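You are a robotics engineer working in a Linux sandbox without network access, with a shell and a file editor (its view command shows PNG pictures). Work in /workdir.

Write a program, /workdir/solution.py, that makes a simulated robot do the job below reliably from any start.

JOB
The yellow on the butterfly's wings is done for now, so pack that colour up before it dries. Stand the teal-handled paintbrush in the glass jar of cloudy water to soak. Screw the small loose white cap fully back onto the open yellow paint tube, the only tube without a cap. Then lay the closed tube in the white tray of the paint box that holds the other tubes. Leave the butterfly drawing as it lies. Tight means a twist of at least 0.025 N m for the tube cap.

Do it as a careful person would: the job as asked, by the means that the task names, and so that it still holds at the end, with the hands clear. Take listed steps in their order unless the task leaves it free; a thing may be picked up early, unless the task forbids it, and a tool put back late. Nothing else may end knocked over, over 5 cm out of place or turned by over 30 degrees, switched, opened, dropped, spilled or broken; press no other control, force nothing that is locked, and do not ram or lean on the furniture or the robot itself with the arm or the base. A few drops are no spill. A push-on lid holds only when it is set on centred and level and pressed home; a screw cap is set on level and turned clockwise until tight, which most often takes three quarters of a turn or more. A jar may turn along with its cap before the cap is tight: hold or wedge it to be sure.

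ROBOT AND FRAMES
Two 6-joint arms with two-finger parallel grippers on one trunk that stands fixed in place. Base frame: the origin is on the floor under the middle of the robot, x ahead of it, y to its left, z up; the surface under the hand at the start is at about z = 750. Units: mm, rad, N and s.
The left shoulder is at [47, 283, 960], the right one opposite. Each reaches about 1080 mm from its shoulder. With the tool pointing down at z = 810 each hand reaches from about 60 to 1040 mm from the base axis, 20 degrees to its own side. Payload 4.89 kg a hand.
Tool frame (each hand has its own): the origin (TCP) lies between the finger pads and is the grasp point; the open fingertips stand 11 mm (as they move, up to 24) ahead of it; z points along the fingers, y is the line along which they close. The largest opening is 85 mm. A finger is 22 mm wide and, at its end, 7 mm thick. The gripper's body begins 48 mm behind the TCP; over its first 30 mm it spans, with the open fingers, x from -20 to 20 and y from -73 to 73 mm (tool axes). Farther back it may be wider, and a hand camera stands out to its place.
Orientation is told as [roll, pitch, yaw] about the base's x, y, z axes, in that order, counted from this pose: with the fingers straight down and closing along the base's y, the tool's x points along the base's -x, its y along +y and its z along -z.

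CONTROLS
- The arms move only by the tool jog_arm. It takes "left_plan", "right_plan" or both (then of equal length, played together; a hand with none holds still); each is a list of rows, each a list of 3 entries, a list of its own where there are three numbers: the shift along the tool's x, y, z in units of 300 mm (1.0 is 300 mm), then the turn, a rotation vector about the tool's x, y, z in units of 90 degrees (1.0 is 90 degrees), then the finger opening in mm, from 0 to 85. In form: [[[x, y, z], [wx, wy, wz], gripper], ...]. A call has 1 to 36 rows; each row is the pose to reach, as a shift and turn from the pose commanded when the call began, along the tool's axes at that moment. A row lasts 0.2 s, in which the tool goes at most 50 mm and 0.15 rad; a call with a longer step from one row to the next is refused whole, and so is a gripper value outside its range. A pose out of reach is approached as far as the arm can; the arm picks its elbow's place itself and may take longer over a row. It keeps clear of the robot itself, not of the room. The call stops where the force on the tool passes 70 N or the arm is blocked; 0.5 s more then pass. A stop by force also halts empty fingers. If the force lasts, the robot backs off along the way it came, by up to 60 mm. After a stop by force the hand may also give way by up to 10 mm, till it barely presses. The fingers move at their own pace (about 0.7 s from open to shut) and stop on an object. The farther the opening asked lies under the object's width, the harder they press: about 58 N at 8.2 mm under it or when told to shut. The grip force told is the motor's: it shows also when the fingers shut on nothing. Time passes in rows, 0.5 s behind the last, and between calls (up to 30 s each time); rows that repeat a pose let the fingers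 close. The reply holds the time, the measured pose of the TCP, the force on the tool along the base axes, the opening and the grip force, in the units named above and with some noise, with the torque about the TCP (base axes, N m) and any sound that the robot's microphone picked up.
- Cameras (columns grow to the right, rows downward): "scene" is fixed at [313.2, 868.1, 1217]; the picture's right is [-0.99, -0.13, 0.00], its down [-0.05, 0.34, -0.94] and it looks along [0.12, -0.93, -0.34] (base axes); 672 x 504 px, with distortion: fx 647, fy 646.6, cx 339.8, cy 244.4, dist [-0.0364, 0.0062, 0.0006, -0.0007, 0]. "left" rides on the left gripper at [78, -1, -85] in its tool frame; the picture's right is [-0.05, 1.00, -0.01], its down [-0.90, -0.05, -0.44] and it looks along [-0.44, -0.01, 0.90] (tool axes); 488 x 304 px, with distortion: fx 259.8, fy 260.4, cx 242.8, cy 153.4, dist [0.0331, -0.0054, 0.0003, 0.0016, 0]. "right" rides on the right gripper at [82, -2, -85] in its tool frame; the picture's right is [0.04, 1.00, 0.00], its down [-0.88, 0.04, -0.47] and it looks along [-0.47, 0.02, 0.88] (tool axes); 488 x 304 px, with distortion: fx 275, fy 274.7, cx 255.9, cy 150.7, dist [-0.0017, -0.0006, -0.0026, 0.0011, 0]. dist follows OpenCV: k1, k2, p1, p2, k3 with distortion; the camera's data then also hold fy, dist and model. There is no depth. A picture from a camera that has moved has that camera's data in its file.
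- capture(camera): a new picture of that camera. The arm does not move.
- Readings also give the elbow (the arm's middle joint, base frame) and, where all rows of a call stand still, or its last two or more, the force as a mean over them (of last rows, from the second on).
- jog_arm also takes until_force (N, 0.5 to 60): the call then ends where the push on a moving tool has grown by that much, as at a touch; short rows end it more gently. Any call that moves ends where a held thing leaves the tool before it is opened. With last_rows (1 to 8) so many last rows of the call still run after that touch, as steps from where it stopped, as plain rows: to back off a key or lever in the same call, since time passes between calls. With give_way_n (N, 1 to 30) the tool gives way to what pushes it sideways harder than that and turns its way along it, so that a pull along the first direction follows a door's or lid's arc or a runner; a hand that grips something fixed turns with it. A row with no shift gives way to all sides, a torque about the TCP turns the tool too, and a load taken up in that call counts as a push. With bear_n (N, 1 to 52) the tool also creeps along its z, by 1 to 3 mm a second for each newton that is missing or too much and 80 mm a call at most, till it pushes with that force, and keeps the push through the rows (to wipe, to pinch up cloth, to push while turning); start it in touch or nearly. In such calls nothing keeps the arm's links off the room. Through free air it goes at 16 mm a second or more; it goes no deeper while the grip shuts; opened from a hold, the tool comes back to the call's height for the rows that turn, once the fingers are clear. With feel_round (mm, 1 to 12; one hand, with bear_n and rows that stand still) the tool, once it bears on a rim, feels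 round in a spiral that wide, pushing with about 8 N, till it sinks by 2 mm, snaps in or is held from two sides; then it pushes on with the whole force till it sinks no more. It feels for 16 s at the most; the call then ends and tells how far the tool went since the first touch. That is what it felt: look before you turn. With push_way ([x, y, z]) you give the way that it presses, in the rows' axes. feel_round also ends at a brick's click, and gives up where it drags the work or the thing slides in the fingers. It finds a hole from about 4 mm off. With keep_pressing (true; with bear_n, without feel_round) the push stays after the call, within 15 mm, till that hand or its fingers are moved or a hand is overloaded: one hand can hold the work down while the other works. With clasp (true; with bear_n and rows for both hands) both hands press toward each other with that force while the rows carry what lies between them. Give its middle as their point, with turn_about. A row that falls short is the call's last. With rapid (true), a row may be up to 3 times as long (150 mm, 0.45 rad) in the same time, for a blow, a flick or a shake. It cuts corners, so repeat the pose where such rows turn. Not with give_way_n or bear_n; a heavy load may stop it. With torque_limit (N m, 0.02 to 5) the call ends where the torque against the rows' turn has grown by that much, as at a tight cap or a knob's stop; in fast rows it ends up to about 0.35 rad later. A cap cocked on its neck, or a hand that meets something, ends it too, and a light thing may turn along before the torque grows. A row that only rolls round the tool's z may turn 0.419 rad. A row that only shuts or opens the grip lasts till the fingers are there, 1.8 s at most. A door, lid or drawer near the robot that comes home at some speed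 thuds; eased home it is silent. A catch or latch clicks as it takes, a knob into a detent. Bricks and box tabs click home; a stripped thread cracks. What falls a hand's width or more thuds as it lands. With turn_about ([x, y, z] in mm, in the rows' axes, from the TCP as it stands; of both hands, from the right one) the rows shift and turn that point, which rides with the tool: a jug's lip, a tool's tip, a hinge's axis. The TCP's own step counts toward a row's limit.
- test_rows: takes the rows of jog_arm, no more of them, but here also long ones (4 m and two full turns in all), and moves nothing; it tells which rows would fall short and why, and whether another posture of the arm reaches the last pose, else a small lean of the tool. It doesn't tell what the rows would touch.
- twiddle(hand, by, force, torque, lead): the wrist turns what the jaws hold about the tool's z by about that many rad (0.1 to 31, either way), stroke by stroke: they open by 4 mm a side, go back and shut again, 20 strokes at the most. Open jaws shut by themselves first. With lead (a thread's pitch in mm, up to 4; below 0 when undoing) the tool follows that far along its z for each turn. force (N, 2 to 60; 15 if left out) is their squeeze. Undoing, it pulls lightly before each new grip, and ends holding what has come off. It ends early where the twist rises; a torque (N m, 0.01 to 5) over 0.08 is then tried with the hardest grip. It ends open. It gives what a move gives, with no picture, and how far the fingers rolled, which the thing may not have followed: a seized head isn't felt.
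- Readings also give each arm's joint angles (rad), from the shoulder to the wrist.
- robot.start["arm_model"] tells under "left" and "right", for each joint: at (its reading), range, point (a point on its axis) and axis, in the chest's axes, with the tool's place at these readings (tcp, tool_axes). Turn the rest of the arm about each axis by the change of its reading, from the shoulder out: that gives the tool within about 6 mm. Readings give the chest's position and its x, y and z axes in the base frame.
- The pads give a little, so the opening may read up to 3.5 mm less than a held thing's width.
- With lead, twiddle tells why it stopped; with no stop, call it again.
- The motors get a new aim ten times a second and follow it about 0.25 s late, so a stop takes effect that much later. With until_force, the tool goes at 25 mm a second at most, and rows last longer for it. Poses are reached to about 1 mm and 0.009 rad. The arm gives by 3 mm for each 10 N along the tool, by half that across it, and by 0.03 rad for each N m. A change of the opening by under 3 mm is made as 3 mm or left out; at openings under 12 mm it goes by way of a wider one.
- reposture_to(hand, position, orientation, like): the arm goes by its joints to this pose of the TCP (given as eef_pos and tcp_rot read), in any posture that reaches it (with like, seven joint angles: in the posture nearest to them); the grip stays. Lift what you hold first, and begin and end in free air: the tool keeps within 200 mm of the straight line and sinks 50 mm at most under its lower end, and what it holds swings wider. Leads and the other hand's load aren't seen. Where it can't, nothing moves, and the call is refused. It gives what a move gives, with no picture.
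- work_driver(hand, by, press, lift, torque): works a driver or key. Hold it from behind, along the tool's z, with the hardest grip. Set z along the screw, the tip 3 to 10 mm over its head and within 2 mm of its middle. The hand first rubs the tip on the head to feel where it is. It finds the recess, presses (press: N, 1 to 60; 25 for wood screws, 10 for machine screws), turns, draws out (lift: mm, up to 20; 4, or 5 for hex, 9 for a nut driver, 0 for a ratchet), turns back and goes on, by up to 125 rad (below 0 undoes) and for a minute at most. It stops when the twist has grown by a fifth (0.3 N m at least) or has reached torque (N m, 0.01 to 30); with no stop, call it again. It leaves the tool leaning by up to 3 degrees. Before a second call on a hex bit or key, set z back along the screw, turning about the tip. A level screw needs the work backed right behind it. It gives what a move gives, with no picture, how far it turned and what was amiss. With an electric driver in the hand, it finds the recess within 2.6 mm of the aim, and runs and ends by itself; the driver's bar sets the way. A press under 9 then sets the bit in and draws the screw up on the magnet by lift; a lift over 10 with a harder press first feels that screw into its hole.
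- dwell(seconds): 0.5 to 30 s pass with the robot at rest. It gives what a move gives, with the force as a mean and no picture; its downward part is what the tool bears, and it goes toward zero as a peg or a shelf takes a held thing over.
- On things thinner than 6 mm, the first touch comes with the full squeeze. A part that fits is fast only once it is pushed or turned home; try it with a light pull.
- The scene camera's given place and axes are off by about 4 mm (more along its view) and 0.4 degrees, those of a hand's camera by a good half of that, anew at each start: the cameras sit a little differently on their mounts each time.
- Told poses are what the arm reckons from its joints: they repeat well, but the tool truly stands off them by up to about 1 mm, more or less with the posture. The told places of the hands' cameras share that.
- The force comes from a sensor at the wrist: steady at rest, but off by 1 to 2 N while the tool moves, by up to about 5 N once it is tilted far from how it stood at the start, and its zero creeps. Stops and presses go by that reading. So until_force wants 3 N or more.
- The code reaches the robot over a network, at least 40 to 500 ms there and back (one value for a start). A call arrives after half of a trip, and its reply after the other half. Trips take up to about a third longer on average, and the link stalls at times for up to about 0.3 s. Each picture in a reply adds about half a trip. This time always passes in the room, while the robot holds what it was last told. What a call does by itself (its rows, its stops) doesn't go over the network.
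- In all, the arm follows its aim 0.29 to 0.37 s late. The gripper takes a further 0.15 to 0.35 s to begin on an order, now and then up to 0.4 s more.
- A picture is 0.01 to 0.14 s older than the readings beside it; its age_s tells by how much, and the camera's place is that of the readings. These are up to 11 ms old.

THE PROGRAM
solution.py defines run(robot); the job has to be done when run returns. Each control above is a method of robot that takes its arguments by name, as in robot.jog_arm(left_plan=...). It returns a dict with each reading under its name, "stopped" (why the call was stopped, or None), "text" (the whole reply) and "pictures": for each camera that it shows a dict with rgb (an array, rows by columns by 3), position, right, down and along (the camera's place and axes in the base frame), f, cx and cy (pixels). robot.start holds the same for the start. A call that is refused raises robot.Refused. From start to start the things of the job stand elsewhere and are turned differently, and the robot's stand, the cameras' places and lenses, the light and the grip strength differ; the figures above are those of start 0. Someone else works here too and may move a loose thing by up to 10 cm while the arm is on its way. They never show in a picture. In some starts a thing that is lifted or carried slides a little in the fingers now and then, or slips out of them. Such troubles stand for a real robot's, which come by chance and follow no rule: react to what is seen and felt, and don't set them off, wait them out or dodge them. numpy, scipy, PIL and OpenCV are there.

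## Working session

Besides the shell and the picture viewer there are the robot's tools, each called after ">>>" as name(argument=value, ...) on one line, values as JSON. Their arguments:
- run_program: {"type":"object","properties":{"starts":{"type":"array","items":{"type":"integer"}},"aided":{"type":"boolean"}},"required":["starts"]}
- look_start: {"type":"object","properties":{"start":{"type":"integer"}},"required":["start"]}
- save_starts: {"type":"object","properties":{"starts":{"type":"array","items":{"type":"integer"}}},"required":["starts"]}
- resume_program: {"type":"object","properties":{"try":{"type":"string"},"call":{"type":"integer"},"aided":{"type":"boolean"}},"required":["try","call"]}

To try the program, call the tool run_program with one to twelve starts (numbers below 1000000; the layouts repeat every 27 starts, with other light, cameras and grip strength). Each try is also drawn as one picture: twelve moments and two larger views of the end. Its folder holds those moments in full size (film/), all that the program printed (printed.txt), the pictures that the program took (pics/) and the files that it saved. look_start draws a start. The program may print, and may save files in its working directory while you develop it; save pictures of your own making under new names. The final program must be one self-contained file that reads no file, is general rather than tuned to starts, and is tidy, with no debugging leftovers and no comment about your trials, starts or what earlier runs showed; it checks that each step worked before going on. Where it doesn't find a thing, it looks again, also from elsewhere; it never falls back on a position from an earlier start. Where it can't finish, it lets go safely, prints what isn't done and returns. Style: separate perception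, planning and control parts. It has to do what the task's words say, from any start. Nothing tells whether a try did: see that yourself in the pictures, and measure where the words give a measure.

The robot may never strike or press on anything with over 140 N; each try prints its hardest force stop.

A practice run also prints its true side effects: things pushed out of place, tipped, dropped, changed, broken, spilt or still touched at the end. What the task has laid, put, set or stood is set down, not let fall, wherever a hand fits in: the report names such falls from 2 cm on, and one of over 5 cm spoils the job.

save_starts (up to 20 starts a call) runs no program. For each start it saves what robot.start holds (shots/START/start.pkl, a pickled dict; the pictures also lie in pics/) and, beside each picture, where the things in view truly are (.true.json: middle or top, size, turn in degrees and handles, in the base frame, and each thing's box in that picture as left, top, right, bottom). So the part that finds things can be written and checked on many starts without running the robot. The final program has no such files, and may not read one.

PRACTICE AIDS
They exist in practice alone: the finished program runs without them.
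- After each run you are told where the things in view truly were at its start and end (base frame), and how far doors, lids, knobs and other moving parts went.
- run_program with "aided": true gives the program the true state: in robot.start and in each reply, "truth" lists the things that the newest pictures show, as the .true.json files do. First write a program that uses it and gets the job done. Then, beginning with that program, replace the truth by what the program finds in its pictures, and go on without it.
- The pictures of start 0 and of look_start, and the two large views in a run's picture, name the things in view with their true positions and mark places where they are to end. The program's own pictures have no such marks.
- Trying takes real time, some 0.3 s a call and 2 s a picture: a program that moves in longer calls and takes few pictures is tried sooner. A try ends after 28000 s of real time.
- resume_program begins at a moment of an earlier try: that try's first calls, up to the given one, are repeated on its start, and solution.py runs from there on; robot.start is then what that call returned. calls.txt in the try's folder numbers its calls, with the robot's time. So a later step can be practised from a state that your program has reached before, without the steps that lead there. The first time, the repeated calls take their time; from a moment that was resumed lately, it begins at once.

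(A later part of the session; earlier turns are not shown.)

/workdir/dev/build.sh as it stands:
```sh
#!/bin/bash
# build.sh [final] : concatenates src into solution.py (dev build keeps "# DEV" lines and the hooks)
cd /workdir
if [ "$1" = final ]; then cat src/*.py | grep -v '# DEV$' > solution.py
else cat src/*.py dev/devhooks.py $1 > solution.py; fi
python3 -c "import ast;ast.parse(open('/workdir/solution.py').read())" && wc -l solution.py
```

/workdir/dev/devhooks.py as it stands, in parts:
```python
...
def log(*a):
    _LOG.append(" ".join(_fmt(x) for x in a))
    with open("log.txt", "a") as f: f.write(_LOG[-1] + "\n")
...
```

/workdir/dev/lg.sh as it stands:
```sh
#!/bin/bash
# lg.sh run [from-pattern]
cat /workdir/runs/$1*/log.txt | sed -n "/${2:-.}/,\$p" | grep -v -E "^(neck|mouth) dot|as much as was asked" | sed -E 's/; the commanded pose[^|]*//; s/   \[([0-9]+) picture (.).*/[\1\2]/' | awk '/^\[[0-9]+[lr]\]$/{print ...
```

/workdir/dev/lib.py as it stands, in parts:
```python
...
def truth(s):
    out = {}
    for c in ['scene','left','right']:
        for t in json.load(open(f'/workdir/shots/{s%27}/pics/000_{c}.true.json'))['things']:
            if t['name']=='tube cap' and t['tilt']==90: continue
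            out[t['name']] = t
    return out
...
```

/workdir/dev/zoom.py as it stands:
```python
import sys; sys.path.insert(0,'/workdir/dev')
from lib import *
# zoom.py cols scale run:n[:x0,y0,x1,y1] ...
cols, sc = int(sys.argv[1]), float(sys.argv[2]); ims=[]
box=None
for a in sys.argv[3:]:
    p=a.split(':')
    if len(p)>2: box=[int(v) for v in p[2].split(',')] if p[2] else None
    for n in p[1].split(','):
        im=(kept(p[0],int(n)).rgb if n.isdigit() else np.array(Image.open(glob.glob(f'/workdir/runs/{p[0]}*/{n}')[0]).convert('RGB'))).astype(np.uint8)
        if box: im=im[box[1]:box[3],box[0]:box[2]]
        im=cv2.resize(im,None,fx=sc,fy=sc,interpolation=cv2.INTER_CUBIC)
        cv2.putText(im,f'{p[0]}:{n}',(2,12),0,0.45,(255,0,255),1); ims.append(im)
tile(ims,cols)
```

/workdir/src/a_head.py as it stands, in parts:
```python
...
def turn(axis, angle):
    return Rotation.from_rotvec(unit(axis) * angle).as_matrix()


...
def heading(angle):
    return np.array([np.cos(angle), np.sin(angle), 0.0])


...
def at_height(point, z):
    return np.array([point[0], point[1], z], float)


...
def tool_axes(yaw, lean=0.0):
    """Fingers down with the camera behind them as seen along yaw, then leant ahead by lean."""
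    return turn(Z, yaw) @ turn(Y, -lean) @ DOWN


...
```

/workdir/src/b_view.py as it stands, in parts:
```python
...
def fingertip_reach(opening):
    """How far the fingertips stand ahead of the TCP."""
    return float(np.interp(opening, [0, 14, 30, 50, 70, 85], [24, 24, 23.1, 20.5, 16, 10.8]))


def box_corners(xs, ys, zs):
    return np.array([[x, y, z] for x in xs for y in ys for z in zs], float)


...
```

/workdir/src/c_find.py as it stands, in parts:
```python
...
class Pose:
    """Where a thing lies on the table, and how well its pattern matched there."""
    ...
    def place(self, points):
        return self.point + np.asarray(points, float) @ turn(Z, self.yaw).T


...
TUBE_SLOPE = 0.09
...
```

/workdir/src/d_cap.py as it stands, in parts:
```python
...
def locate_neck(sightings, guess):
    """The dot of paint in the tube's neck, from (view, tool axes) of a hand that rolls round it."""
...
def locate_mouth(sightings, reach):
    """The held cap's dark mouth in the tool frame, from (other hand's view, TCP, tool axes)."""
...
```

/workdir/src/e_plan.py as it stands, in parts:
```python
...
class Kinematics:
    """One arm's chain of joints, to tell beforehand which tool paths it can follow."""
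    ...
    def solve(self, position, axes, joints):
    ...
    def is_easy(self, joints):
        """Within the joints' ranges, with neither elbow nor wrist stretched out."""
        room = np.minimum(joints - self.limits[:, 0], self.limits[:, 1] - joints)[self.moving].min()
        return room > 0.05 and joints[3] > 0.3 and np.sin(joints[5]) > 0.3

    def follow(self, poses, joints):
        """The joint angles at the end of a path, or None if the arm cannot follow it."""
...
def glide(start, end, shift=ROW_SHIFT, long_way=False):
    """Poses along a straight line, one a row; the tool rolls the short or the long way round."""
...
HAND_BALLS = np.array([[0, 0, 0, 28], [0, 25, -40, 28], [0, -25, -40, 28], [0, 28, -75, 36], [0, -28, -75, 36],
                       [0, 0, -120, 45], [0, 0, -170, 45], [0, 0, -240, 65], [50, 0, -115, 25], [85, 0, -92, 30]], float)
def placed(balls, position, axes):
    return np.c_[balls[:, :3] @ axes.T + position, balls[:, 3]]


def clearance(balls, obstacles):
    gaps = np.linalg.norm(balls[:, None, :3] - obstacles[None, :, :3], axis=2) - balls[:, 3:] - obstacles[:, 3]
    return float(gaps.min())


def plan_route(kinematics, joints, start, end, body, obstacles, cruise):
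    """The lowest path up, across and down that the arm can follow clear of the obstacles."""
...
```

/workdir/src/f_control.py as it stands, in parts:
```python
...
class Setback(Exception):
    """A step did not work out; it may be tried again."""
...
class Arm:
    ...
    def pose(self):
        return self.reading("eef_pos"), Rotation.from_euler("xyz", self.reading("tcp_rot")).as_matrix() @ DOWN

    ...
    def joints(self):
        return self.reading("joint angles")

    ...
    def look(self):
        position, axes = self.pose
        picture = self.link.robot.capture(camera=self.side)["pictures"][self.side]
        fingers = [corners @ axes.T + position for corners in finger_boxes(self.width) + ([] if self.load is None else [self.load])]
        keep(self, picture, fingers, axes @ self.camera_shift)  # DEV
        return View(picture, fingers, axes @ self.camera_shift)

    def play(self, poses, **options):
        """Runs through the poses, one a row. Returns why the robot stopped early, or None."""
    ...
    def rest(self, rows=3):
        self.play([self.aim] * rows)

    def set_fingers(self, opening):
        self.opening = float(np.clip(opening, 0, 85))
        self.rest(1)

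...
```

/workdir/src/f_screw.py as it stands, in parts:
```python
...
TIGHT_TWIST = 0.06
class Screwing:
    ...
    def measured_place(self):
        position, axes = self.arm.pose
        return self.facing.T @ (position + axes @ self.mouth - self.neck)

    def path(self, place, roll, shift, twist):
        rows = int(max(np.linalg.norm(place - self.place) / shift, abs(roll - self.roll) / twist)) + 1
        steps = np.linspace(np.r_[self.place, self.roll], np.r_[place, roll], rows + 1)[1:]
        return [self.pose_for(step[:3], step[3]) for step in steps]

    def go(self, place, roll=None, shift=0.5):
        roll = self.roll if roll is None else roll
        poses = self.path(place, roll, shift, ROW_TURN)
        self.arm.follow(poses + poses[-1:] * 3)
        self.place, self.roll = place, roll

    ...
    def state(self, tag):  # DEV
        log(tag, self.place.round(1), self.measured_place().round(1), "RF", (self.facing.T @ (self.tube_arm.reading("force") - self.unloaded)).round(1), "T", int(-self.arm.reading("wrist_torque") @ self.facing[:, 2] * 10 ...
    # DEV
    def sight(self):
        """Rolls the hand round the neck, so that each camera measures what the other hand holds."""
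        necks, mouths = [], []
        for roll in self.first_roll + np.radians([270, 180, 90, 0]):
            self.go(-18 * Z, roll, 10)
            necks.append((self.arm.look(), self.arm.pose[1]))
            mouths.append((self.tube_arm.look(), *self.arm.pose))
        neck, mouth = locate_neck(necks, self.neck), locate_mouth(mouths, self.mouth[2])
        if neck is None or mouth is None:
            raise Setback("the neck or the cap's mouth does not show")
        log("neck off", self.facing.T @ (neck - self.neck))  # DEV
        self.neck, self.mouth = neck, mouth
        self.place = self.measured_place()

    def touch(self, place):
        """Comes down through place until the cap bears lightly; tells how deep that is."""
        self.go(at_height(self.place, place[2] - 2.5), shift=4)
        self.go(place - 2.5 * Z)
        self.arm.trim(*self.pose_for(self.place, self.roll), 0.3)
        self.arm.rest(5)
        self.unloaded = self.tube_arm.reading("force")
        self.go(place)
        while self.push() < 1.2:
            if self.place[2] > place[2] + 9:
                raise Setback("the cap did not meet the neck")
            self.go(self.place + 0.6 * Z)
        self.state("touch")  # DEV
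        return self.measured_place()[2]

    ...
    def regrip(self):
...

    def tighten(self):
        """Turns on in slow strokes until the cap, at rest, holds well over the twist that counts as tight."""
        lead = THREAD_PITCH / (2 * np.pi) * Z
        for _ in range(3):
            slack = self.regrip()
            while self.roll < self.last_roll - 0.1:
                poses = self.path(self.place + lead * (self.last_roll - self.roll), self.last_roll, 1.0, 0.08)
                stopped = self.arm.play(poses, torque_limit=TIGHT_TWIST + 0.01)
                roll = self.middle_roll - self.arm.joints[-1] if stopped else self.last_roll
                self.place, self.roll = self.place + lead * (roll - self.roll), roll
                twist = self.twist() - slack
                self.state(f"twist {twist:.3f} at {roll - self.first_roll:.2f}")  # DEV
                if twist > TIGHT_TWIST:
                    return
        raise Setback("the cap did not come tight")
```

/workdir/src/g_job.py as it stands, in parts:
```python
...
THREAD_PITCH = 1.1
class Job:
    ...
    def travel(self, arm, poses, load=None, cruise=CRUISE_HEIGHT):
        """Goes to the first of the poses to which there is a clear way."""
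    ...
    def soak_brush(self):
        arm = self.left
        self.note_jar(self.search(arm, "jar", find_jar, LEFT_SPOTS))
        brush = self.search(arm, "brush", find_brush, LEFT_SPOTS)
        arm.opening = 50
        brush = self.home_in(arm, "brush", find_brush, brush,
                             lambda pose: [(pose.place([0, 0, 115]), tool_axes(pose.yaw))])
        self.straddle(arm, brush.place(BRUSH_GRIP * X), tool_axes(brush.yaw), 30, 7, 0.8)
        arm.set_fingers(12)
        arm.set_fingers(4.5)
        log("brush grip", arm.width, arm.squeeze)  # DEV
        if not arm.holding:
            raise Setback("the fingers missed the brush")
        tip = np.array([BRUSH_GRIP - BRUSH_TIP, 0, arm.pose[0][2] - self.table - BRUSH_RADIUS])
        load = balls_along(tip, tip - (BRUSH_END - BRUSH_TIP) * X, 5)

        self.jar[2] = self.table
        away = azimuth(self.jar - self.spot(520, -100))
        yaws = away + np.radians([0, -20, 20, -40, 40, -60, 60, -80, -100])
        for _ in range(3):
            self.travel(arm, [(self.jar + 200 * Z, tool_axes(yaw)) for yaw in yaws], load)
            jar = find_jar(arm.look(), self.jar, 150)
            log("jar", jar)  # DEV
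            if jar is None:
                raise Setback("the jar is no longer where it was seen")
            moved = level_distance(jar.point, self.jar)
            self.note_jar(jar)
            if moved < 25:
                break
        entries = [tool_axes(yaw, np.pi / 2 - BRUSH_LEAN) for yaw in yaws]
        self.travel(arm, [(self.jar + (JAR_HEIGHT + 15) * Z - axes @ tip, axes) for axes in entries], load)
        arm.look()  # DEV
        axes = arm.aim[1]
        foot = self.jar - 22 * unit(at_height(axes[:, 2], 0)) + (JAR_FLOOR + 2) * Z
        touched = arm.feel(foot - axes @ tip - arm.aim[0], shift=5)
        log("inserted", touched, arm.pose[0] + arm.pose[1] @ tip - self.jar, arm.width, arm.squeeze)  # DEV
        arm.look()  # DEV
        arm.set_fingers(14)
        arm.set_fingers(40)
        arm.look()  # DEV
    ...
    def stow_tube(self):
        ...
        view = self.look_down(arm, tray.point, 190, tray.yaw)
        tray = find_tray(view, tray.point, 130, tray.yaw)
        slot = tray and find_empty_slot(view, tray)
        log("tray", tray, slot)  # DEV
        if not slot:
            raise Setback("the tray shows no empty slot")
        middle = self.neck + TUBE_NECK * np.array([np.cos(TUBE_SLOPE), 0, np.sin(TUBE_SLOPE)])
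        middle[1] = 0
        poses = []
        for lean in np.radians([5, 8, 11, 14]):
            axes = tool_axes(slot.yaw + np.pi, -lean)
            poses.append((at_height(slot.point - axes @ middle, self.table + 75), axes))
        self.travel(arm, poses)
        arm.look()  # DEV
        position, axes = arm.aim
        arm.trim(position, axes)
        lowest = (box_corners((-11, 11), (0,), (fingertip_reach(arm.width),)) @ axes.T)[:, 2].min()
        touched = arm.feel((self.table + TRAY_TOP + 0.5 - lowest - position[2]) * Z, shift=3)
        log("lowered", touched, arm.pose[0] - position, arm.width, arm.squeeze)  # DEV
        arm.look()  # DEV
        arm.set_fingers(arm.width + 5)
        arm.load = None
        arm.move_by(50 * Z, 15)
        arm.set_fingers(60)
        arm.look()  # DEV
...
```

>>> run_program(starts=[1,2,3])

```text
start 1: the program ran to its end; ended at 427 s after 283 calls; force stops 0; side effects: tube lemon yellow is still touched; picture: runs/015_start1/film.png
truly, at the start (base frame, mm): teal paintbrush middle [487.0, 275.0, 745.0], turned 6.0 degrees; water jar middle [378.0, 449.0, 788.0], turned 40.0 degrees; lemon yellow paint tube middle [464.0, 20.0, 746.0], turned -86.0 degrees; moulded tube tray middle [896.0, -243.0, 749.0], turned -85.0 degrees; butterfly drawing middle [798.0, -20.0, 742.0], its own corners [[641.0, 73.0, 743.0], [658.0, -136.0, 743.0], [954.0, -112.0, 743.0], [937.0, 97.0, 743.0]], 100% lying open; tube cap middle [492.0, -73.0, 748.0], turned -48.0 degrees; eraser middle [656.0, 251.0, 747.0], turned -71.0 degrees; colour test sheet middle [648.0, 368.0, 742.0], its own corners [[531.0, 420.0, 743.0], [560.0, 275.0, 743.0], [766.0, 316.0, 743.0], [737.0, 461.0, 743.0]], 100% lying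 open; paint-stained palette middle [706.0, -268.0, 750.0], turned -119.0 degrees
truly, at the end (base frame, mm): teal paintbrush middle [374.0, 472.0, 830.0], turned 4.0 degrees; water jar middle [378.0, 449.0, 788.0], turned 40.0 degrees; lemon yellow paint tube middle [877.0, -223.0, 914.0], turned 98.0 degrees; moulded tube tray middle [896.0, -243.0, 749.0], turned -85.0 degrees; butterfly drawing middle [798.0, -20.0, 742.0], its own corners [[641.0, 73.0, 743.0], [658.0, -136.0, 743.0], [954.0, -112.0, 743.0], [937.0, 97.0, 743.0]], 100% lying open; tube cap middle [913.0, -221.0, 918.0], turned 91.0 degrees; tube cap middle [899.0, -205.0, 751.0], turned 95.0 degrees; tube cap middle [898.0, -188.0, 751.0], turned 95.0 degrees; tube cap middle [904.0, -257.0, 751.0], turned 95.0 degrees; sap green paint tube middle [937.0, -219.0, 751.0], turned 95.0 degrees; vermilion paint tube middle [855.0, -226.0, 751.0], turned 95.0 degrees; gamboge paint tube middle [935.0, -202.0, 751.0], turned 95.0 degrees; viridian paint tube middle [938.0, -237.0, 751.0], turned 95.0 degrees; burnt sienna paint tube middle [853.0, -209.0, 751.0], turned 95.0 degrees; paint box middle [896.0, -243.0, 750.0], turned -85.0 degrees; yellow ochre paint tube middle [934.0, -185.0, 751.0], turned 95.0 degrees
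Not done: the right hand has no clear way

start 2: the program ran to its end; ended at 190 s after 90 calls; force stops 0; side effects: tube lemon yellow is still touched; tube lemon yellow/cap is still touched; picture: runs/015_start2/film.png
truly, at the start (base frame, mm): teal paintbrush middle [491.0, 249.0, 754.0], turned 3.0 degrees; water jar middle [365.0, 330.0, 797.0], turned 100.0 degrees; lemon yellow paint tube middle [452.0, -3.0, 756.0], turned -89.0 degrees; moulded tube tray middle [868.0, -293.0, 758.0], turned -89.0 degrees; butterfly drawing middle [783.0, -64.0, 751.0], its own corners [[632.0, 38.0, 752.0], [637.0, -172.0, 752.0], [934.0, -166.0, 752.0], [929.0, 44.0, 752.0]], 100% lying open; tube cap middle [458.0, -102.0, 757.0], turned -45.0 degrees; paint-stained palette middle [677.0, -315.0, 759.0], turned -63.0 degrees; tube cap middle [791.0, -223.0, 760.0], turned 91.0 degrees; tube cap middle [790.0, -240.0, 760.0], turned 91.0 degrees; tube cap middle [790.0, -257.0, 760.0], turned 91.0 degrees; eraser middle [543.0, 175.0, 756.0], turned -64.0 degrees; tube cap middle [791.0, -274.0, 760.0], turned 91.0 degrees; tube cap middle [791.0, -291.0, 760.0], turned 91.0 degrees; crimson lake paint tube middle [827.0, -222.0, 760.0], turned 91.0 degrees; scarlet lake paint tube middle [826.0, -239.0, 760.0], turned 91.0 degrees; tube cap middle [792.0, -308.0, 760.0], turned 91.0 degrees
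truly, at the end (base frame, mm): teal paintbrush middle [355.0, 350.0, 839.0], turned 14.0 degrees; water jar middle [365.0, 330.0, 797.0], turned 100.0 degrees; lemon yellow paint tube middle [470.0, -142.0, 806.0], turned -13.0 degrees; moulded tube tray middle [868.0, -293.0, 758.0], turned -89.0 degrees; butterfly drawing middle [783.0, -64.0, 751.0], its own corners [[632.0, 38.0, 752.0], [637.0, -172.0, 752.0], [934.0, -166.0, 752.0], [929.0, 44.0, 752.0]], 100% lying open; tube cap middle [471.0, -115.0, 860.0], turned 139.0 degrees; paint-stained palette middle [677.0, -315.0, 759.0], turned -63.0 degrees; eraser middle [543.0, 175.0, 756.0], turned -64.0 degrees; tube cap middle [791.0, -223.0, 760.0], turned 91.0 degrees; tube cap middle [790.0, -240.0, 760.0], turned 91.0 degrees; tube cap middle [790.0, -257.0, 760.0], turned 91.0 degrees; tube cap middle [791.0, -274.0, 760.0], turned 91.0 degrees; tube cap middle [791.0, -291.0, 760.0], turned 91.0 degrees; sketching pencil middle [697.0, 144.0, 754.0], turned -93.0 degrees; tube cap middle [792.0, -308.0, 760.0], turned 91.0 degrees; crimson lake paint tube middle [827.0, -222.0, 760.0], turned 91.0 degrees
Not done: the neck or the cap's mouth does not show

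start 3: the program ran to its end; ended at 275 s after 168 calls; force stops 0; side effects: tube lemon yellow is still touched; picture: runs/015_start3/film.png
truly, at the start (base frame, mm): teal paintbrush middle [519.0, 318.0, 759.0], turned -172.0 degrees; water jar middle [411.0, 272.0, 801.0], turned -175.0 degrees; lemon yellow paint tube middle [481.0, 64.0, 760.0], turned -85.0 degrees; moulded tube tray middle [909.0, -207.0, 763.0], turned -86.0 degrees; butterfly drawing middle [814.0, 18.0, 756.0], its own corners [[659.0, 113.0, 757.0], [673.0, -97.0, 757.0], [969.0, -77.0, 757.0], [955.0, 133.0, 757.0]], 100% lying open; eraser middle [667.0, 275.0, 761.0], turned -72.0 degrees; colour test sheet middle [670.0, 408.0, 756.0], its own corners [[554.0, 462.0, 757.0], [580.0, 316.0, 757.0], [787.0, 354.0, 757.0], [760.0, 499.0, 757.0]], 100% lying open; sketching pencil middle [718.0, 221.0, 759.0], turned -91.0 degrees; tube cap middle [498.0, -47.0, 762.0], turned -47.0 degrees; paint-stained palette middle [707.0, -231.0, 764.0], turned -79.0 degrees; ruler middle [630.0, 617.0, 757.0], turned 6.0 degrees
truly, at the end (base frame, mm): teal paintbrush middle [405.0, 294.0, 843.0], turned -149.0 degrees; water jar middle [411.0, 272.0, 801.0], turned -175.0 degrees; lemon yellow paint tube middle [892.0, -207.0, 922.0], turned -86.0 degrees; moulded tube tray middle [909.0, -207.0, 763.0], turned -86.0 degrees; butterfly drawing middle [814.0, 18.0, 756.0], its own corners [[659.0, 113.0, 757.0], [673.0, -97.0, 757.0], [969.0, -77.0, 757.0], [955.0, 133.0, 757.0]], 100% lying open; tube cap middle [928.0, -205.0, 925.0], turned -95.0 degrees; tube cap middle [914.0, -186.0, 765.0], turned 94.0 degrees; tube cap middle [917.0, -238.0, 765.0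], turned 94.0 degrees; tube cap middle [912.0, -169.0, 765.0], turned 94.0 degrees; viridian paint tube middle [951.0, -201.0, 765.0], turned 94.0 degrees; cerulean blue paint tube middle [953.0, -218.0, 765.0], turned 94.0 degrees; paint box middle [909.0, -207.0, 764.0], turned -86.0 degrees; sap green paint tube middle [950.0, -184.0, 765.0], turned 94.0 degrees; burnt umber paint tube middle [870.0, -223.0, 765.0], turned 94.0 degrees; vermilion paint tube middle [868.0, -189.0, 765.0], turned 94.0 degrees; orange paint tube middle [868.0, -206.0, 765.0], turned 94.0 degrees
Not done: the right hand has no clear way
```

```bash
cd /workdir && grep -h "brush grip\|inserted" runs/015*/log.txt; dev/lg.sh 015_start1 "cap grip" | grep -v "^turn\|^pull" | cut -c1-110; echo; grep -E "dot|^neck|^mouth|shift" runs/015_start2/log.txt; echo; dev/lg.sh 015_start3 "cap grip" | grep -v "^turn\|^pull"| cut -c1-130; python3 dev/zoom.py 4 3 015_start2:$(grep "picture left" runs/015_start2/log.txt | tail -4 | tr -dc '0-9\n' | paste -sd,):205,160,315,260 015_start2:$(grep "picture right" runs/015_start2/log.txt | tail -4 | tr -dc '0-9\n' | paste -sd,):190,204,300,304
```

```text
brush grip 6.40 11.90
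inserted False [4.92, -21.2, 8.07] 6.40 11.90
brush grip 6.20 12.30
inserted False [7.52, -20.55, 9.09] 6.20 11.80
brush grip 6.50 89.60
inserted False [5.86, -21.14, 8.05] 6.50 89.80
cap grip 10.40 58.30
[74l][75r][77l][78r][80l][81r][83l][84r]neck [0.08, 0.12, 0.21] [-0.0, -0.11, 0.0] [-0.18, -0.08, 0.15, 0.16, 
mouth [-0.47, 0.04] [-0.13, 0.54, -1.82] [0.12, 0.08, -0.04, -0.06, 0.07, -0.05, -0.14, 0.0]
neck off [-0.08, 0.01, -0.24]
touch [0.0, 0.0, 3.3] [0.2, 1.2, 2.7] RF [0.2, 1.2, 1.4] T 36 15.20 10.20 10.40 59.00
[109r]turn [0.0, 0.0, 3.6] [0.0, 0.8, 3.0] RF [-0.3, 1.3, 2.7] T 40 15.20 10.30 10.40 58.30
[129r]firm [0.0, 0.0, 3.0] [0.3, 0.1, 3.1] RF [0.1, -0.6, -0.3] T 31 14.80 20.20 10.40 58.40
regrip [0.0, 0.0, 3.0] [0.3, 0.2, 2.9] RF [0.1, -0.1, -0.4] T 31 14.80 19.70 10.00 59.10
   [139 t=237.1] stopped in row 11 (left hand): the torque grew by the amount asked| w 10.00 14.80 f 58.50 20.
twist -0.006 at 3.54 [0.0, 0.0, 3.6] [-0.0, 0.0, 3.5] RF [0.1, 0.1, 0.2] T 40 14.80 20.40 10.00 59.00
   [143 t=241.1] stopped in row 4 (left hand): the torque grew by the amount asked| w 10.00 14.80 f 58.60 20.7
twist 0.052 at 3.59 [0.0, 0.0, 3.6] [-0.2, -0.2, 3.5] RF [0.1, 0.4, 0.0] T 89 14.80 20.80 10.00 59.30
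   [147 t=245.0] stopped in row 4 (left hand): the torque grew by the amount asked| w 10.00 15.20 f 58.40 21.6
twist 0.027 at 3.67 [0.0, 0.0, 3.6] [0.1, -0.6, 3.4] RF [-0.1, -0.1, -0.2] T 58 15.20 21.00 10.00 58.80
   [151 t=249.0] stopped in row 3 (left hand): the torque grew by the amount asked| w 10.00 15.20 f 58.90 21.7
twist 0.022 at 3.72 [0.0, 0.0, 3.7] [0.2, 0.1, 3.5] RF [0.1, -0.8, -0.3] T 58 15.20 21.30 10.00 58.50
   [155 t=252.8] stopped in row 3 (left hand): the torque grew by the amount asked| w 10.00 15.20 f 59.10 21.7
twist -0.024 at 3.75 [0.0, 0.0, 3.7] [0.2, -0.1, 3.5] RF [-0.5, -0.2, -0.6] T 0 15.20 22.00 10.00 58.90
   [159 t=256.9] stopped in row 4 (left hand): the torque grew by the amount asked| w 10.00 14.80 f 58.40 21.1
twist -0.031 at 3.87 [0.0, 0.0, 3.7] [0.2, -0.4, 3.5] RF [0.2, -0.1, 0.2] T 0 14.80 21.00 10.00 58.20
   [163 t=261.0] stopped in row 4 (left hand): the torque grew by the amount asked| w 10.00 14.80 f 58.70 19.5
twist -0.001 at 4.00 [0.0, 0.0, 3.7] [0.4, -0.5, 3.5] RF [0.2, -0.8, -0.4] T 22 15.20 13.40 10.00 58.60
   [167 t=268.6] stopped in row 16 (left hand): the torque grew by the amount asked| w 10.00 15.60 f 58.90 0.3
twist -0.003 at 5.07 [0.0, 0.0, 3.9] [0.2, -0.4, 3.6] RF [0.5, -0.5, -0.2] T 35 12.70 0.30 10.00 58.30
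twist -0.001 at 5.90 [0.0, 0.0, 4.0] [0.1, -0.3, 3.8] RF [0.3, 0.0, 0.0] T 40 13.30 1.30 10.00 58.70
regrip [0.0, 0.0, 4.0] [0.2, 0.0, 4.1] RF [-0.2, -0.0, -0.3] T 40 13.30 1.70 10.40 36.80
   [182 t=296.7] stopped in row 7 (left hand): the torque grew by the amount asked| w 10.40 14.00 f 36.50 6.80
twist 0.054 at 0.44 [0.0, 0.0, 4.1] [-0.0, -0.3, 4.1] RF [0.0, -0.4, 0.1] T 89 14.00 6.50 10.40 36.50
   [186 t=302.2] stopped in row 9 (left hand): the torque grew by the amount asked| w 10.00 14.40 f 33.70 9.60
twist 0.032 at 0.96 [0.0, 0.0, 4.2] [-0.2, 0.1, 4.0] RF [0.2, -0.8, -0.3] T 76 14.40 9.20 10.00 33.00
   [190 t=306.2] stopped in row 4 (left hand): the torque grew by the amount asked| w 10.00 14.80 f 33.20 10.8
twist 0.015 at 1.02 [0.0, 0.0, 4.2] [-0.2, 0.1, 4.1] RF [-0.4, -0.6, 0.1] T 58 14.80 10.80 10.00 32.80
   [194 t=310.1] stopped in row 4 (left hand): the torque grew by the amount asked| w 10.00 14.80 f 33.30 12.1
twist -0.010 at 1.08 [0.0, 0.0, 4.2] [-0.3, 0.3, 4.0] RF [0.1, -1.0, -0.2] T 31 14.80 11.80 10.00 32.60
   [198 t=314.0] stopped in row 4 (left hand): the torque grew by the amount asked| w 10.00 15.20 f 33.00 12.5
twist -0.040 at 1.13 [0.0, 0.0, 4.2] [0.1, -0.3, 4.3] RF [-0.6, 0.0, -0.1] T 4 15.20 12.60 10.00 33.00
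   [202 t=318.1] stopped in row 4 (left hand): the torque grew by the amount asked| w 10.00 15.20 f 32.60 12.2
twist -0.043 at 1.24 [0.0, 0.0, 4.3] [0.0, -0.3, 4.3] RF [0.1, -0.1, -0.0] T 4 15.20 12.60 10.00 32.80
   [206 t=322.1] stopped in row 4 (left hand): the torque grew by the amount asked| w 10.00 15.20 f 32.70 13.3
twist 0.004 at 1.32 [0.0, 0.0, 4.3] [-0.3, -0.9, 4.3] RF [-0.2, 0.3, -0.5] T 49 15.20 13.10 10.00 32.60
   [210 t=326.1] stopped in row 4 (left hand): the torque grew by the amount asked| w 10.00 15.20 f 32.80 13.6
twist -0.028 at 1.41 [0.0, 0.0, 4.3] [0.2, 0.3, 4.5] RF [-0.4, -0.8, 0.2] T 17 15.20 14.20 10.00 32.50
   [214 t=332.8] stopped in row 16 (right hand): the held thing left the tool| w 10.00 12.70 f 32.30 1.00
twist -0.002 at 2.55 [0.0, 0.0, 4.5] [0.2, -0.2, 4.3] RF [0.1, -0.4, -0.1] T 44 12.70 0.70 10.00 33.10
   [218 t=340.9] stopped in row 20 (left hand): the torque grew by the amount asked| w 10.00 13.70 f 32.70 6.1
twist 0.041 at 4.00 [0.0, 0.0, 4.7] [0.3, -0.1, 4.5] RF [0.0, -0.9, -0.1] T 85 13.70 5.70 10.00 32.80
   [222 t=344.9] stopped in row 4 (left hand): the torque grew by the amount asked| w 10.00 14.40 f 33.70 9.30
twist -0.010 at 4.09 [0.0, 0.0, 4.8] [0.4, 0.4, 4.5] RF [-0.4, -1.3, 0.4] T 31 14.40 9.30 10.00 32.50
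   [226 t=349.0] stopped in row 4 (left hand): the torque grew by the amount asked| w 10.00 14.80 f 33.10 10.5
twist 0.024 at 4.21 [0.0, 0.0, 4.8] [0.2, -0.2, 4.3] RF [0.0, 0.1, -0.4] T 62 14.80 11.10 10.00 33.00
   [230 t=353.0] stopped in row 4 (left hand): the torque grew by the amount asked| w 10.00 15.20 f 33.20 12.4
twist -0.022 at 4.30 [0.0, 0.0, 4.8] [0.5, 0.1, 4.9] RF [-0.4, -0.4, -0.3] T 23 15.20 12.20 10.00 32.80
   [234 t=357.0] stopped in row 4 (left hand): the torque grew by the amount asked| w 10.00 15.20 f 33.20 13.2
twist -0.009 at 4.38 [0.0, 0.0, 4.8] [-0.1, -0.2, 4.8] RF [0.1, 0.2, -0.8] T 35 15.20 13.00 10.00 32.60
   [238 t=360.9] stopped in row 4 (left hand): the torque grew by the amount asked| w 10.00 15.20 f 33.00 13.0
twist -0.033 at 4.43 [0.0, 0.0, 4.8] [-0.1, -0.5, 4.8] RF [-0.3, -0.4, -0.0] T 13 15.20 13.00 10.00 32.80
   [242 t=364.9] stopped in row 4 (left hand): the torque grew by the amount asked| w 10.00 15.20 f 32.70 13.8
twist -0.013 at 4.49 [0.0, 0.0, 4.8] [-0.0, -0.1, 4.6] RF [0.1, -0.1, -0.3] T 31 15.20 13.20 10.00 33.00
   [246 t=368.8] stopped in row 4 (left hand): the torque grew by the amount asked| w 10.00 15.20 f 33.00 14.1
twist 0.008 at 4.56 [0.0, 0.0, 4.8] [0.1, -0.3, 4.5] RF [-0.1, 0.3, 0.2] T 45 15.20 14.40 10.00 33.30
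   [250 t=372.8] stopped in row 4 (left hand): the torque grew by the amount asked| w 10.00 15.20 f 33.10 14.2
twist -0.025 at 4.64 [0.0, 0.0, 4.8] [0.0, -0.3, 4.5] RF [0.1, -0.2, -0.2] T 18 15.20 14.00 10.00 33.10
twist 0.003 at 5.90 [0.0, 0.0, 5.1] [0.0, 0.1, 4.8] RF [-0.5, -0.2, -0.4] T 44 12.70 0.00 10.00 32.60
regrip [0.0, 0.0, 5.1] [-0.2, -0.1, 5.2] RF [0.1, -0.5, -0.2] T 26 12.70 0.60 10.40 57.70
   [265 t=400.2] stopped in row 4 (right hand): the held thing left the tool| w 10.40 12.70 f 58.10 1.00
twist 0.027 at 0.24 [0.0, 0.0, 5.1] [-0.2, -0.1, 5.1] RF [0.0, -0.4, 0.2] T 44 12.70 0.60 10.40 57.60
   [269 t=406.9] stopped in row 15 (left hand): the torque grew by the amount asked| w 10.40 14.00 f 57.40 6.8
twist 0.063 at 1.27 [0.0, 0.0, 5.3] [-0.1, -0.4, 5.1] RF [-0.4, 0.2, 0.1] T 94 14.00 6.90 10.40 57.40
[273r][276r][277l][281r]search tray <[893.3, -221.9, 741.7] 4.7d s=0.32 >
[283r]tray <[894.1, -240.0, 741.7] 4.7d s=0.30 > <[929.6, -168.8, 741.7] 4.7d s=0.00 >

camera shift [0.43, 0.52, 0.0]
neck in hand [-18.42, -0.0, 16.93]
camera shift [-0.1, 2.8, 0.0]
neck dot [230.15, 192.36] 89.37
neck dot [232.05, 190.83] 65.80
neck dot [233.31, 193.89] 57.91
neck dot [231.08, 194.14] 51.75
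neck [-0.54, -0.08, -0.84] [-0.02, 0.1, -0.01] [-0.14, -0.01, -0.02, 0.23, 0.2, -0.04, -0.04, -0.17]
mouth dot [225.95, 304.41] 0.00
mouth dot [225.93, 304.04] 0.00
mouth dot [226.91, 304.45] 0.00
mouth dot [226.25, 304.36] 0.00

cap grip 10.40 55.30
[81l][82r][84l][85r][87l][88r][90l][91r]neck [-0.25, 0.68, -0.24] [0.05, -0.01, 0.02] [-0.23, 0.17, 0.14, 0.23, 0.2, -0.12, -0.12,
mouth [0.43, -0.14] [0.16, -0.22, 0.72] [0.14, -0.07, -0.11, -0.05, 0.01, 0.02, -0.04, 0.12]
neck off [0.25, 0.72, -0.1]
touch [0.0, 0.0, 2.7] [0.0, 0.1, 2.1] RF [0.0, 0.3, 1.2] T 4 15.60 5.80 9.90 50.90
[114r]turn [0.0, 0.0, 3.0] [0.0, 0.0, 2.2] RF [0.1, -0.0, 0.4] T 9 15.60 5.80 9.90 51.40
[134r]firm [0.0, 0.0, 3.2] [0.0, -0.2, 3.1] RF [0.0, -0.5, -0.3] T 4 14.30 27.00 9.90 51.60
regrip [0.0, 0.0, 3.2] [-0.2, 0.1, 3.1] RF [0.0, 0.2, -0.1] T 9 14.30 27.00 10.40 34.80
   [146 t=246.9] stopped in row 12 (left hand): the torque grew by the amount asked| w 9.90 14.30 f 33.00 26.70
twist 0.026 at 3.59 [0.0, 0.0, 3.8] [0.2, -0.6, 3.7] RF [0.2, 0.2, -0.1] T 27 14.30 26.30 9.90 33.60
   [150 t=251.1] stopped in row 4 (left hand): the torque grew by the amount asked| w 9.90 14.30 f 32.20 26.70
twist 0.048 at 3.69 [0.0, 0.0, 3.8] [0.0, -0.2, 3.7] RF [0.1, -0.3, -0.2] T 49 14.30 26.70 9.90 32.00
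   [154 t=255.1] stopped in row 4 (left hand): the torque grew by the amount asked| w 9.90 14.30 f 32.20 27.10
twist 0.078 at 3.75 [0.0, 0.0, 3.8] [-0.0, -0.2, 3.7] RF [0.3, -0.2, -0.1] T 80 14.30 27.10 9.90 31.70
[158r][161r][162l][166r]search tray <[908.4, -204.6, 756.1] 3.8d s=0.36 >
[168r]tray <[909.4, -204.0, 756.1] 3.3d s=0.33 > <[946.7, -133.7, 756.1] 3.3d s=0.00 >
```

View /tmp/a.png

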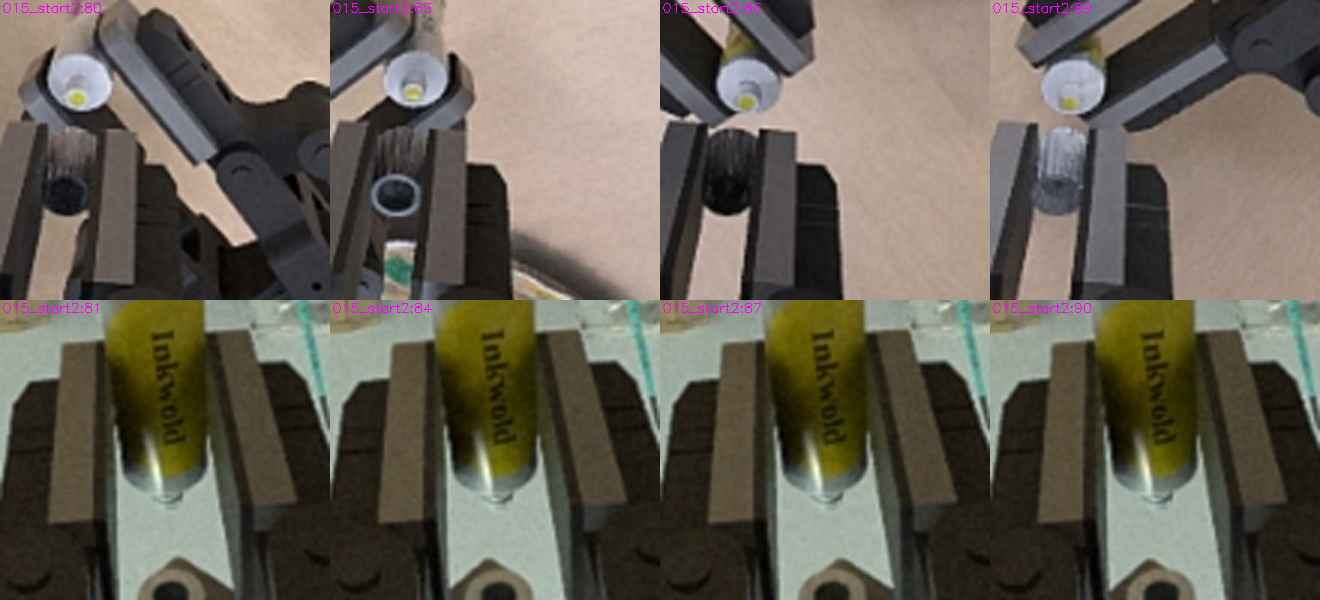

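```bash
cd /workdir && ls runs/002_start1/pics | grep png | tr '\n' ' '; python3 dev/zoom.py 2 1.7 002:pics/020_right.png,pics/018_right.png 015_start3:168,166
```

```text
000_left.png 000_right.png 000_scene.png 002_right.png 004_right.png 007_right.png 009_right.png 012_right.png 014_right.png 018_right.png 020_right.png 022_right.png 025_left.png 027_left.png 030_left.png 032_left.png 033_scene.png 
```

View /tmp/a.png

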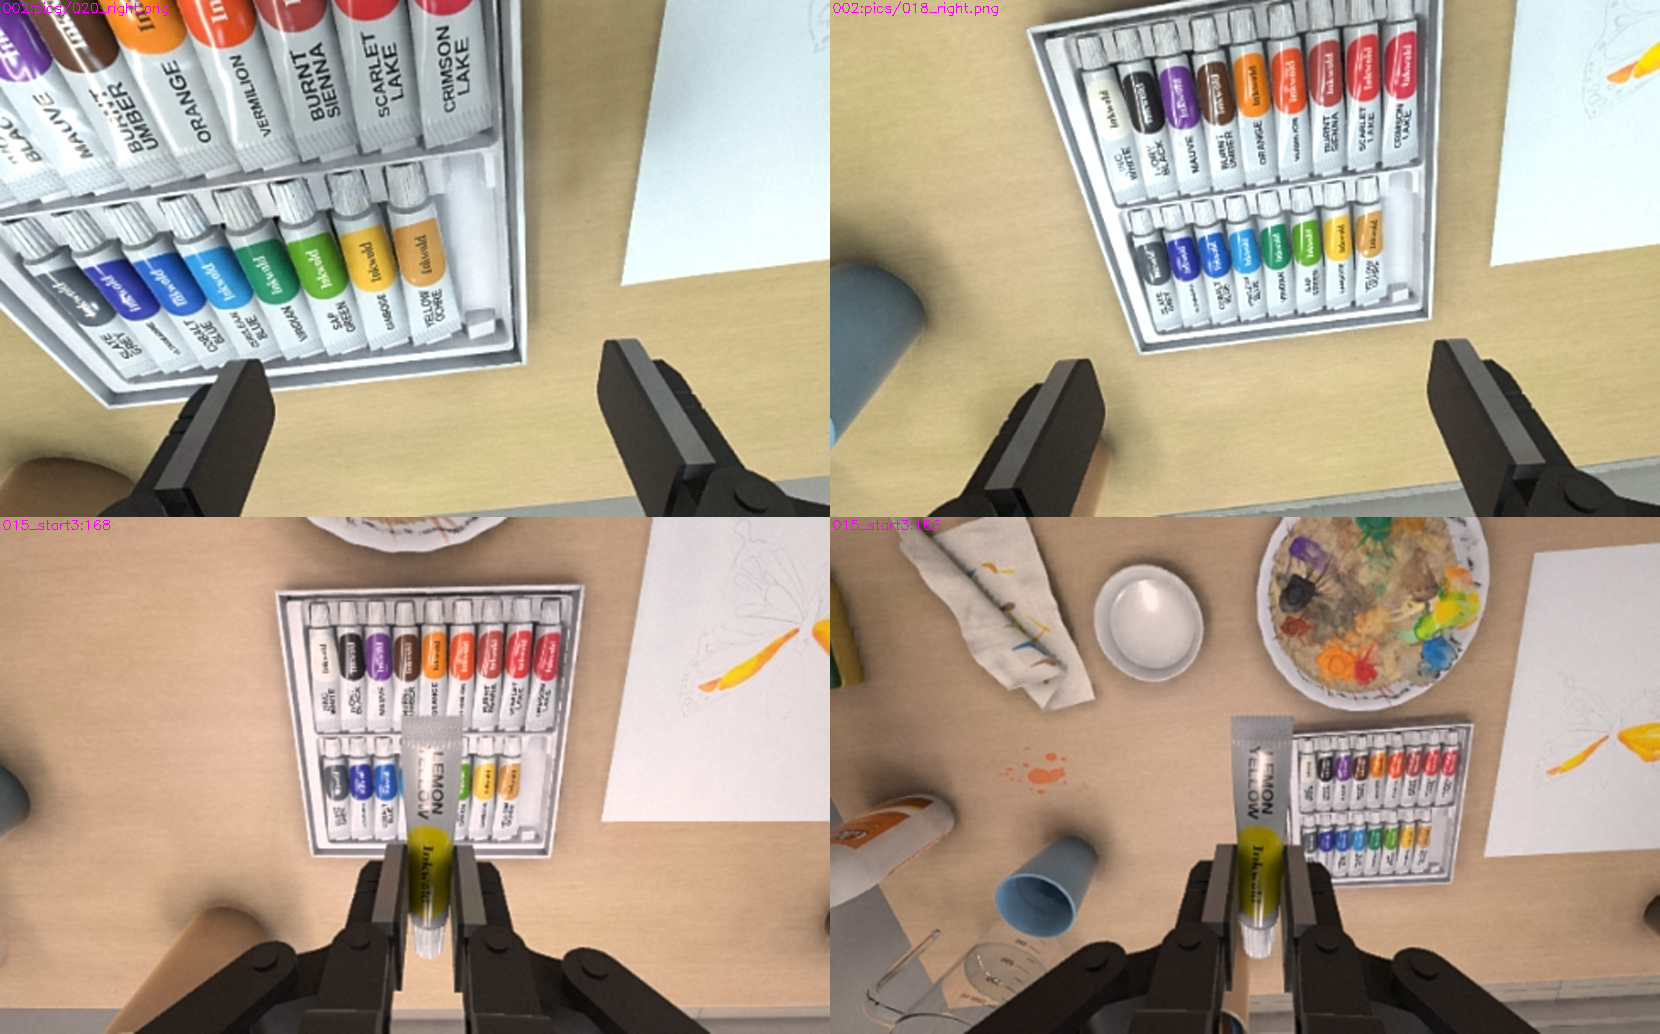

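```bash
cd /workdir && python3 - <<'E'
import sys; sys.path.insert(0,'/workdir/dev')
from lib import *
from S import *
for f in sorted(glob.glob('runs/015_start3/view_*.pkl')):
    r=pickle.load(open(f,'rb'))['readings']
    for k in r:
        if 'allow' in k and f[-7:-4] in ('091','134','158'): print(f[-7:],k,r[k],r[k.split()[0]+'_joint angles'])
for s in (0,1,3,5,13,14):
    d=pickle.load(open(f'shots/{s}/start.pkl','rb')); T=truth(s)['moulded tube tray']
    k=Kinematics(d['arm_model']['right'],d['chest position'],d['chest axes'])
    tray=Pose(np.array(T['centre']),np.radians(T['yaw']+90)); slot=tray.place([43,68,15])
    row=[]
    for lean in (5,10):
      for mu in (-15,0,15):
        axes=tool_axes(tray.yaw+np.pi,-np.radians(lean))@turn([np.cos(.09),0,np.sin(.09)],np.radians(mu))
        j=np.array([0.1,1.0,0,0.8,1.8,1.57,-3.0])
        j=k.solve(slot-axes@[16,0,21],axes,j)
        row.append(None if j is None else (round(float(np.degrees(j[6])),1),round(float(j[3]),2)))
    print(s,row)
E
```

```text
091.pkl left joints allow a turn about the tool's z of [5.934, 0.0] [0.56, 0.452, 0.0, 1.873, 2.588, 1.182, 2.988]
134.pkl left joints allow a turn about the tool's z of [0.175, -5.934] [0.574, 0.496, 0.0, 1.868, 2.634, 1.183, -2.896]
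158.pkl left joints allow a turn about the tool's z of [2.269, -3.84] [0.574, 0.499, 0.0, 1.869, 2.641, 1.182, -0.798]
0 [(-174.1, 0.98), (-177.7, 1.06), (-181.2, 1.11), (-174.0, 1.08), (-177.7, 1.16), (-181.3, 1.21)]
1 [(-174.2, 0.63), (-177.5, 0.74), (-180.7, 0.82), (-174.1, 0.78), (-177.5, 0.88), (-180.7, 0.94)]
3 [(-171.0, 0.34), (-174.3, 0.54), (-177.3, 0.67), (-170.9, 0.57), (-174.2, 0.72), (-177.2, 0.81)]
5 [(-173.7, 0.97), (-177.3, 1.06), (-180.9, 1.12), (-173.6, 1.08), (-177.3, 1.16), (-180.9, 1.21)]
13 [(-175.1, 1.06), (-178.8, 1.13), (-182.5, 1.18), (-175.0, 1.16), (-178.8, 1.23), (-182.5, 1.27)]
14 [(-171.5, 1.16), (-175.4, 1.24), (-179.2, 1.3), (-171.3, 1.25), (-175.4, 1.33), (-179.2, 1.39)]
```

```bash
cd /workdir && python3 - <<'E'
def sub(path, old, new):
    s=open(path).read(); assert s.count(old)==1, (path, old, s.count(old)); open(path,'w').write(s.replace(old,new))
def between(path, a, b, new):
    s=open(path).read(); i=s.index(a); j=s.index(b,i) if b else len(s); open(path,'w').write(s[:i]+new+s[j:])
import inspect
open('/workdir/dev/ed.py','w').write('''
def sub(path, old, new):
    path='/workdir/src/'+path
    s=open(path).read(); assert s.count(old)==1, (path, old, s.count(old)); open(path,'w').write(s.replace(old,new))
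def between(path, a, b, new):
    path='/workdir/src/'+path
    s=open(path).read(); i=s.index(a); j=s.index(b,i) if b else len(s); open(path,'w').write(s[:i]+new+s[j:])
''')
E
python3 - <<'E'
import sys; sys.path.insert(0,'/workdir/dev')
from ed import *
between('f_screw.py','    def sight(self):','    def touch(self','''    def sight(self):
        """Rolls the cap hand beside the tube and over its neck: each camera measures what the other hand holds."""
        beside = self.facing.T @ self.tube_arm.pose[1] @ [-4, -45, 22]
        mouths, necks = [], []
        self.go(at_height(beside, -25), self.first_roll, 25)
        for roll in self.first_roll + np.radians([0, 135, 270]):
            self.go(beside, roll, 10)
            mouths.append((self.tube_arm.look(), *self.arm.pose))
        self.go(at_height(beside, -18), shift=10)
        for roll in self.first_roll + np.radians([270, 180, 90, 0]):
            self.go(-18 * Z, roll, 15)
            necks.append((self.arm.look(), self.arm.pose[1]))
        neck, mouth = locate_neck(necks, self.neck), locate_mouth(mouths, self.mouth[2])
        if neck is None or mouth is None:
            raise Setback("the neck or the cap's mouth does not show")
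        log("neck off", self.facing.T @ (neck - self.neck))  # DEV
        self.neck, self.mouth = neck, mouth
        self.place = self.measured_place()

''')
between('f_screw.py','    def tighten(self):',None,'''    def holds_twist(self, slack):
        """A torque stop lets the twist go again, so it is built up in small steps and read at rest."""
        for _ in range(8):
            if self.roll > self.last_roll - 0.05:
                break
            self.go(self.place, self.roll + 0.05)
            twist = self.twist() - slack
            self.state(f"twist {twist:.3f} at {self.roll - self.first_roll:.2f}")  # DEV
            if twist > TIGHT_TWIST:
                return True
        return False

    def tighten(self):
        """Turns on in slow strokes until the cap holds well over the twist that counts as tight."""
        lead = THREAD_PITCH / (2 * np.pi) * Z
        for _ in range(3):
            slack = self.regrip()
            while self.roll < self.last_roll - 0.1:
                poses = self.path(self.place + lead * (self.last_roll - self.roll), self.last_roll, 1.0, 0.07)
                stopped = self.arm.play(poses, torque_limit=TIGHT_TWIST)
                roll = self.middle_roll - self.arm.joints[-1] if stopped else self.last_roll
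                self.place, self.roll = self.place + lead * (roll - self.roll), roll
                if self.holds_twist(slack):
                    return
        raise Setback("the cap did not come tight")


''')
sub('e_plan.py','room > 0.05','room > 0.02')
between('g_job.py','        poses = []\n        for lean','        arm.look()  # DEV','''        self.travel(arm, slot_poses(slot, middle, 60))
''')
sub('g_job.py','box_corners((-11, 11), (0,), (fingertip_reach(arm.width),))','box_corners((-11, 11), (-14, 14), (fingertip_reach(arm.width),))')
open('/workdir/src/e_plan.py','a').write('''def slot_poses(slot, middle, height):
    """Tool poses that bring the held tube's middle over a slot, the straightest first.

    The wrist cannot roll quite all the way round; a lean to the side and a slight skew make up for it.
    """
    choices = [(ahead, aside, skew) for ahead in (6, 10, 15) for aside in range(-12, 13, 4) for skew in range(-5, 6)]
    poses = []
    for ahead, aside, skew in np.radians(sorted(choices, key=lambda each: np.abs(each) @ [0.15, 0.15, 1])):
        axes = tool_axes(slot.yaw + np.pi + skew, -ahead) @ turn([np.cos(TUBE_SLOPE), 0, np.sin(TUBE_SLOPE)], aside)
        poses.append((slot.point + height * Z - axes @ middle, axes))
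    return poses


''')
sub('g_job.py','''        arm.set_fingers(12)
        arm.set_fingers(4.5)
        log("brush grip", arm.width, arm.squeeze)  # DEV
''','''        for _ in range(3):
            arm.set_fingers(10)
            arm.set_fingers(4)
            log("brush grip", arm.width, arm.squeeze)  # DEV
            if arm.squeeze < 45:
                break
''')
sub('g_job.py','''[(self.jar + 200 * Z, tool_axes(yaw)) for yaw in yaws], load)''','''[(self.jar + 70 * heading(yaw - np.pi / 2) + 170 * Z, tool_axes(yaw)) for yaw in yaws], load)''')
E
dev/build.sh; python3 - <<'E'
import sys,time; sys.path.insert(0,'/workdir/dev')
from lib import *
from S import *
for s in (1,13):
    d=pickle.load(open(f'/workdir/shots/{s}/start.pkl','rb')); T=truth(s)['moulded tube tray']
    k=Kinematics(d['arm_model']['right'],d['chest position'],d['chest axes'])
    tray=Pose(np.array(T['centre']),np.radians(T['yaw']+90)); slot=Pose(tray.place([41,68,-7]),tray.yaw)
    st=(tray.point+190*Z,tool_axes(tray.yaw)); j=k.solve(*st,np.array([0.1,1.0,0,0.8,1.8,1.57,0])); t=time.time()
    for i,p in enumerate(slot_poses(slot,np.array([16,0,21]),60)):
        r=plan_route(k,j,st,p,HAND_BALLS,np.array([[0,0,0,1.]]),810)
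        if r: print(i,len(r),time.time()-t,k.follow(r,j)); break
E
```

```text
1216 solution.py
45 25 2.483262300491333 [ 0.2   1.14  0.    0.67  1.88  1.79 -3.03]
85 25 5.558022737503052 [-0.03  0.91  0.    1.07  2.07  1.79 -3.03]
```

```bash
cd /workdir && python3 - <<'E'
import sys; sys.path.insert(0,'/workdir/dev')
from ed import *
between('e_plan.py','    for height in cruise','def slot_poses','''    for long_way in (False, True):
        for height in cruise + np.array([0, 60, 120, 180, 260]):
            raised = [(at_height(position, max(position[2], height)), axes) for position, axes in (start, end)]
            route = glide(start, raised[0]) + glide(*raised, long_way=long_way) + glide(raised[1], end)
            if all(clearance(placed(body, *pose), obstacles) > needed for pose in route):
                if kinematics.follow(route, joints) is not None:
                    return route
                break
    return None


''')
E
dev/build.sh
```

```text
1217 solution.py
```

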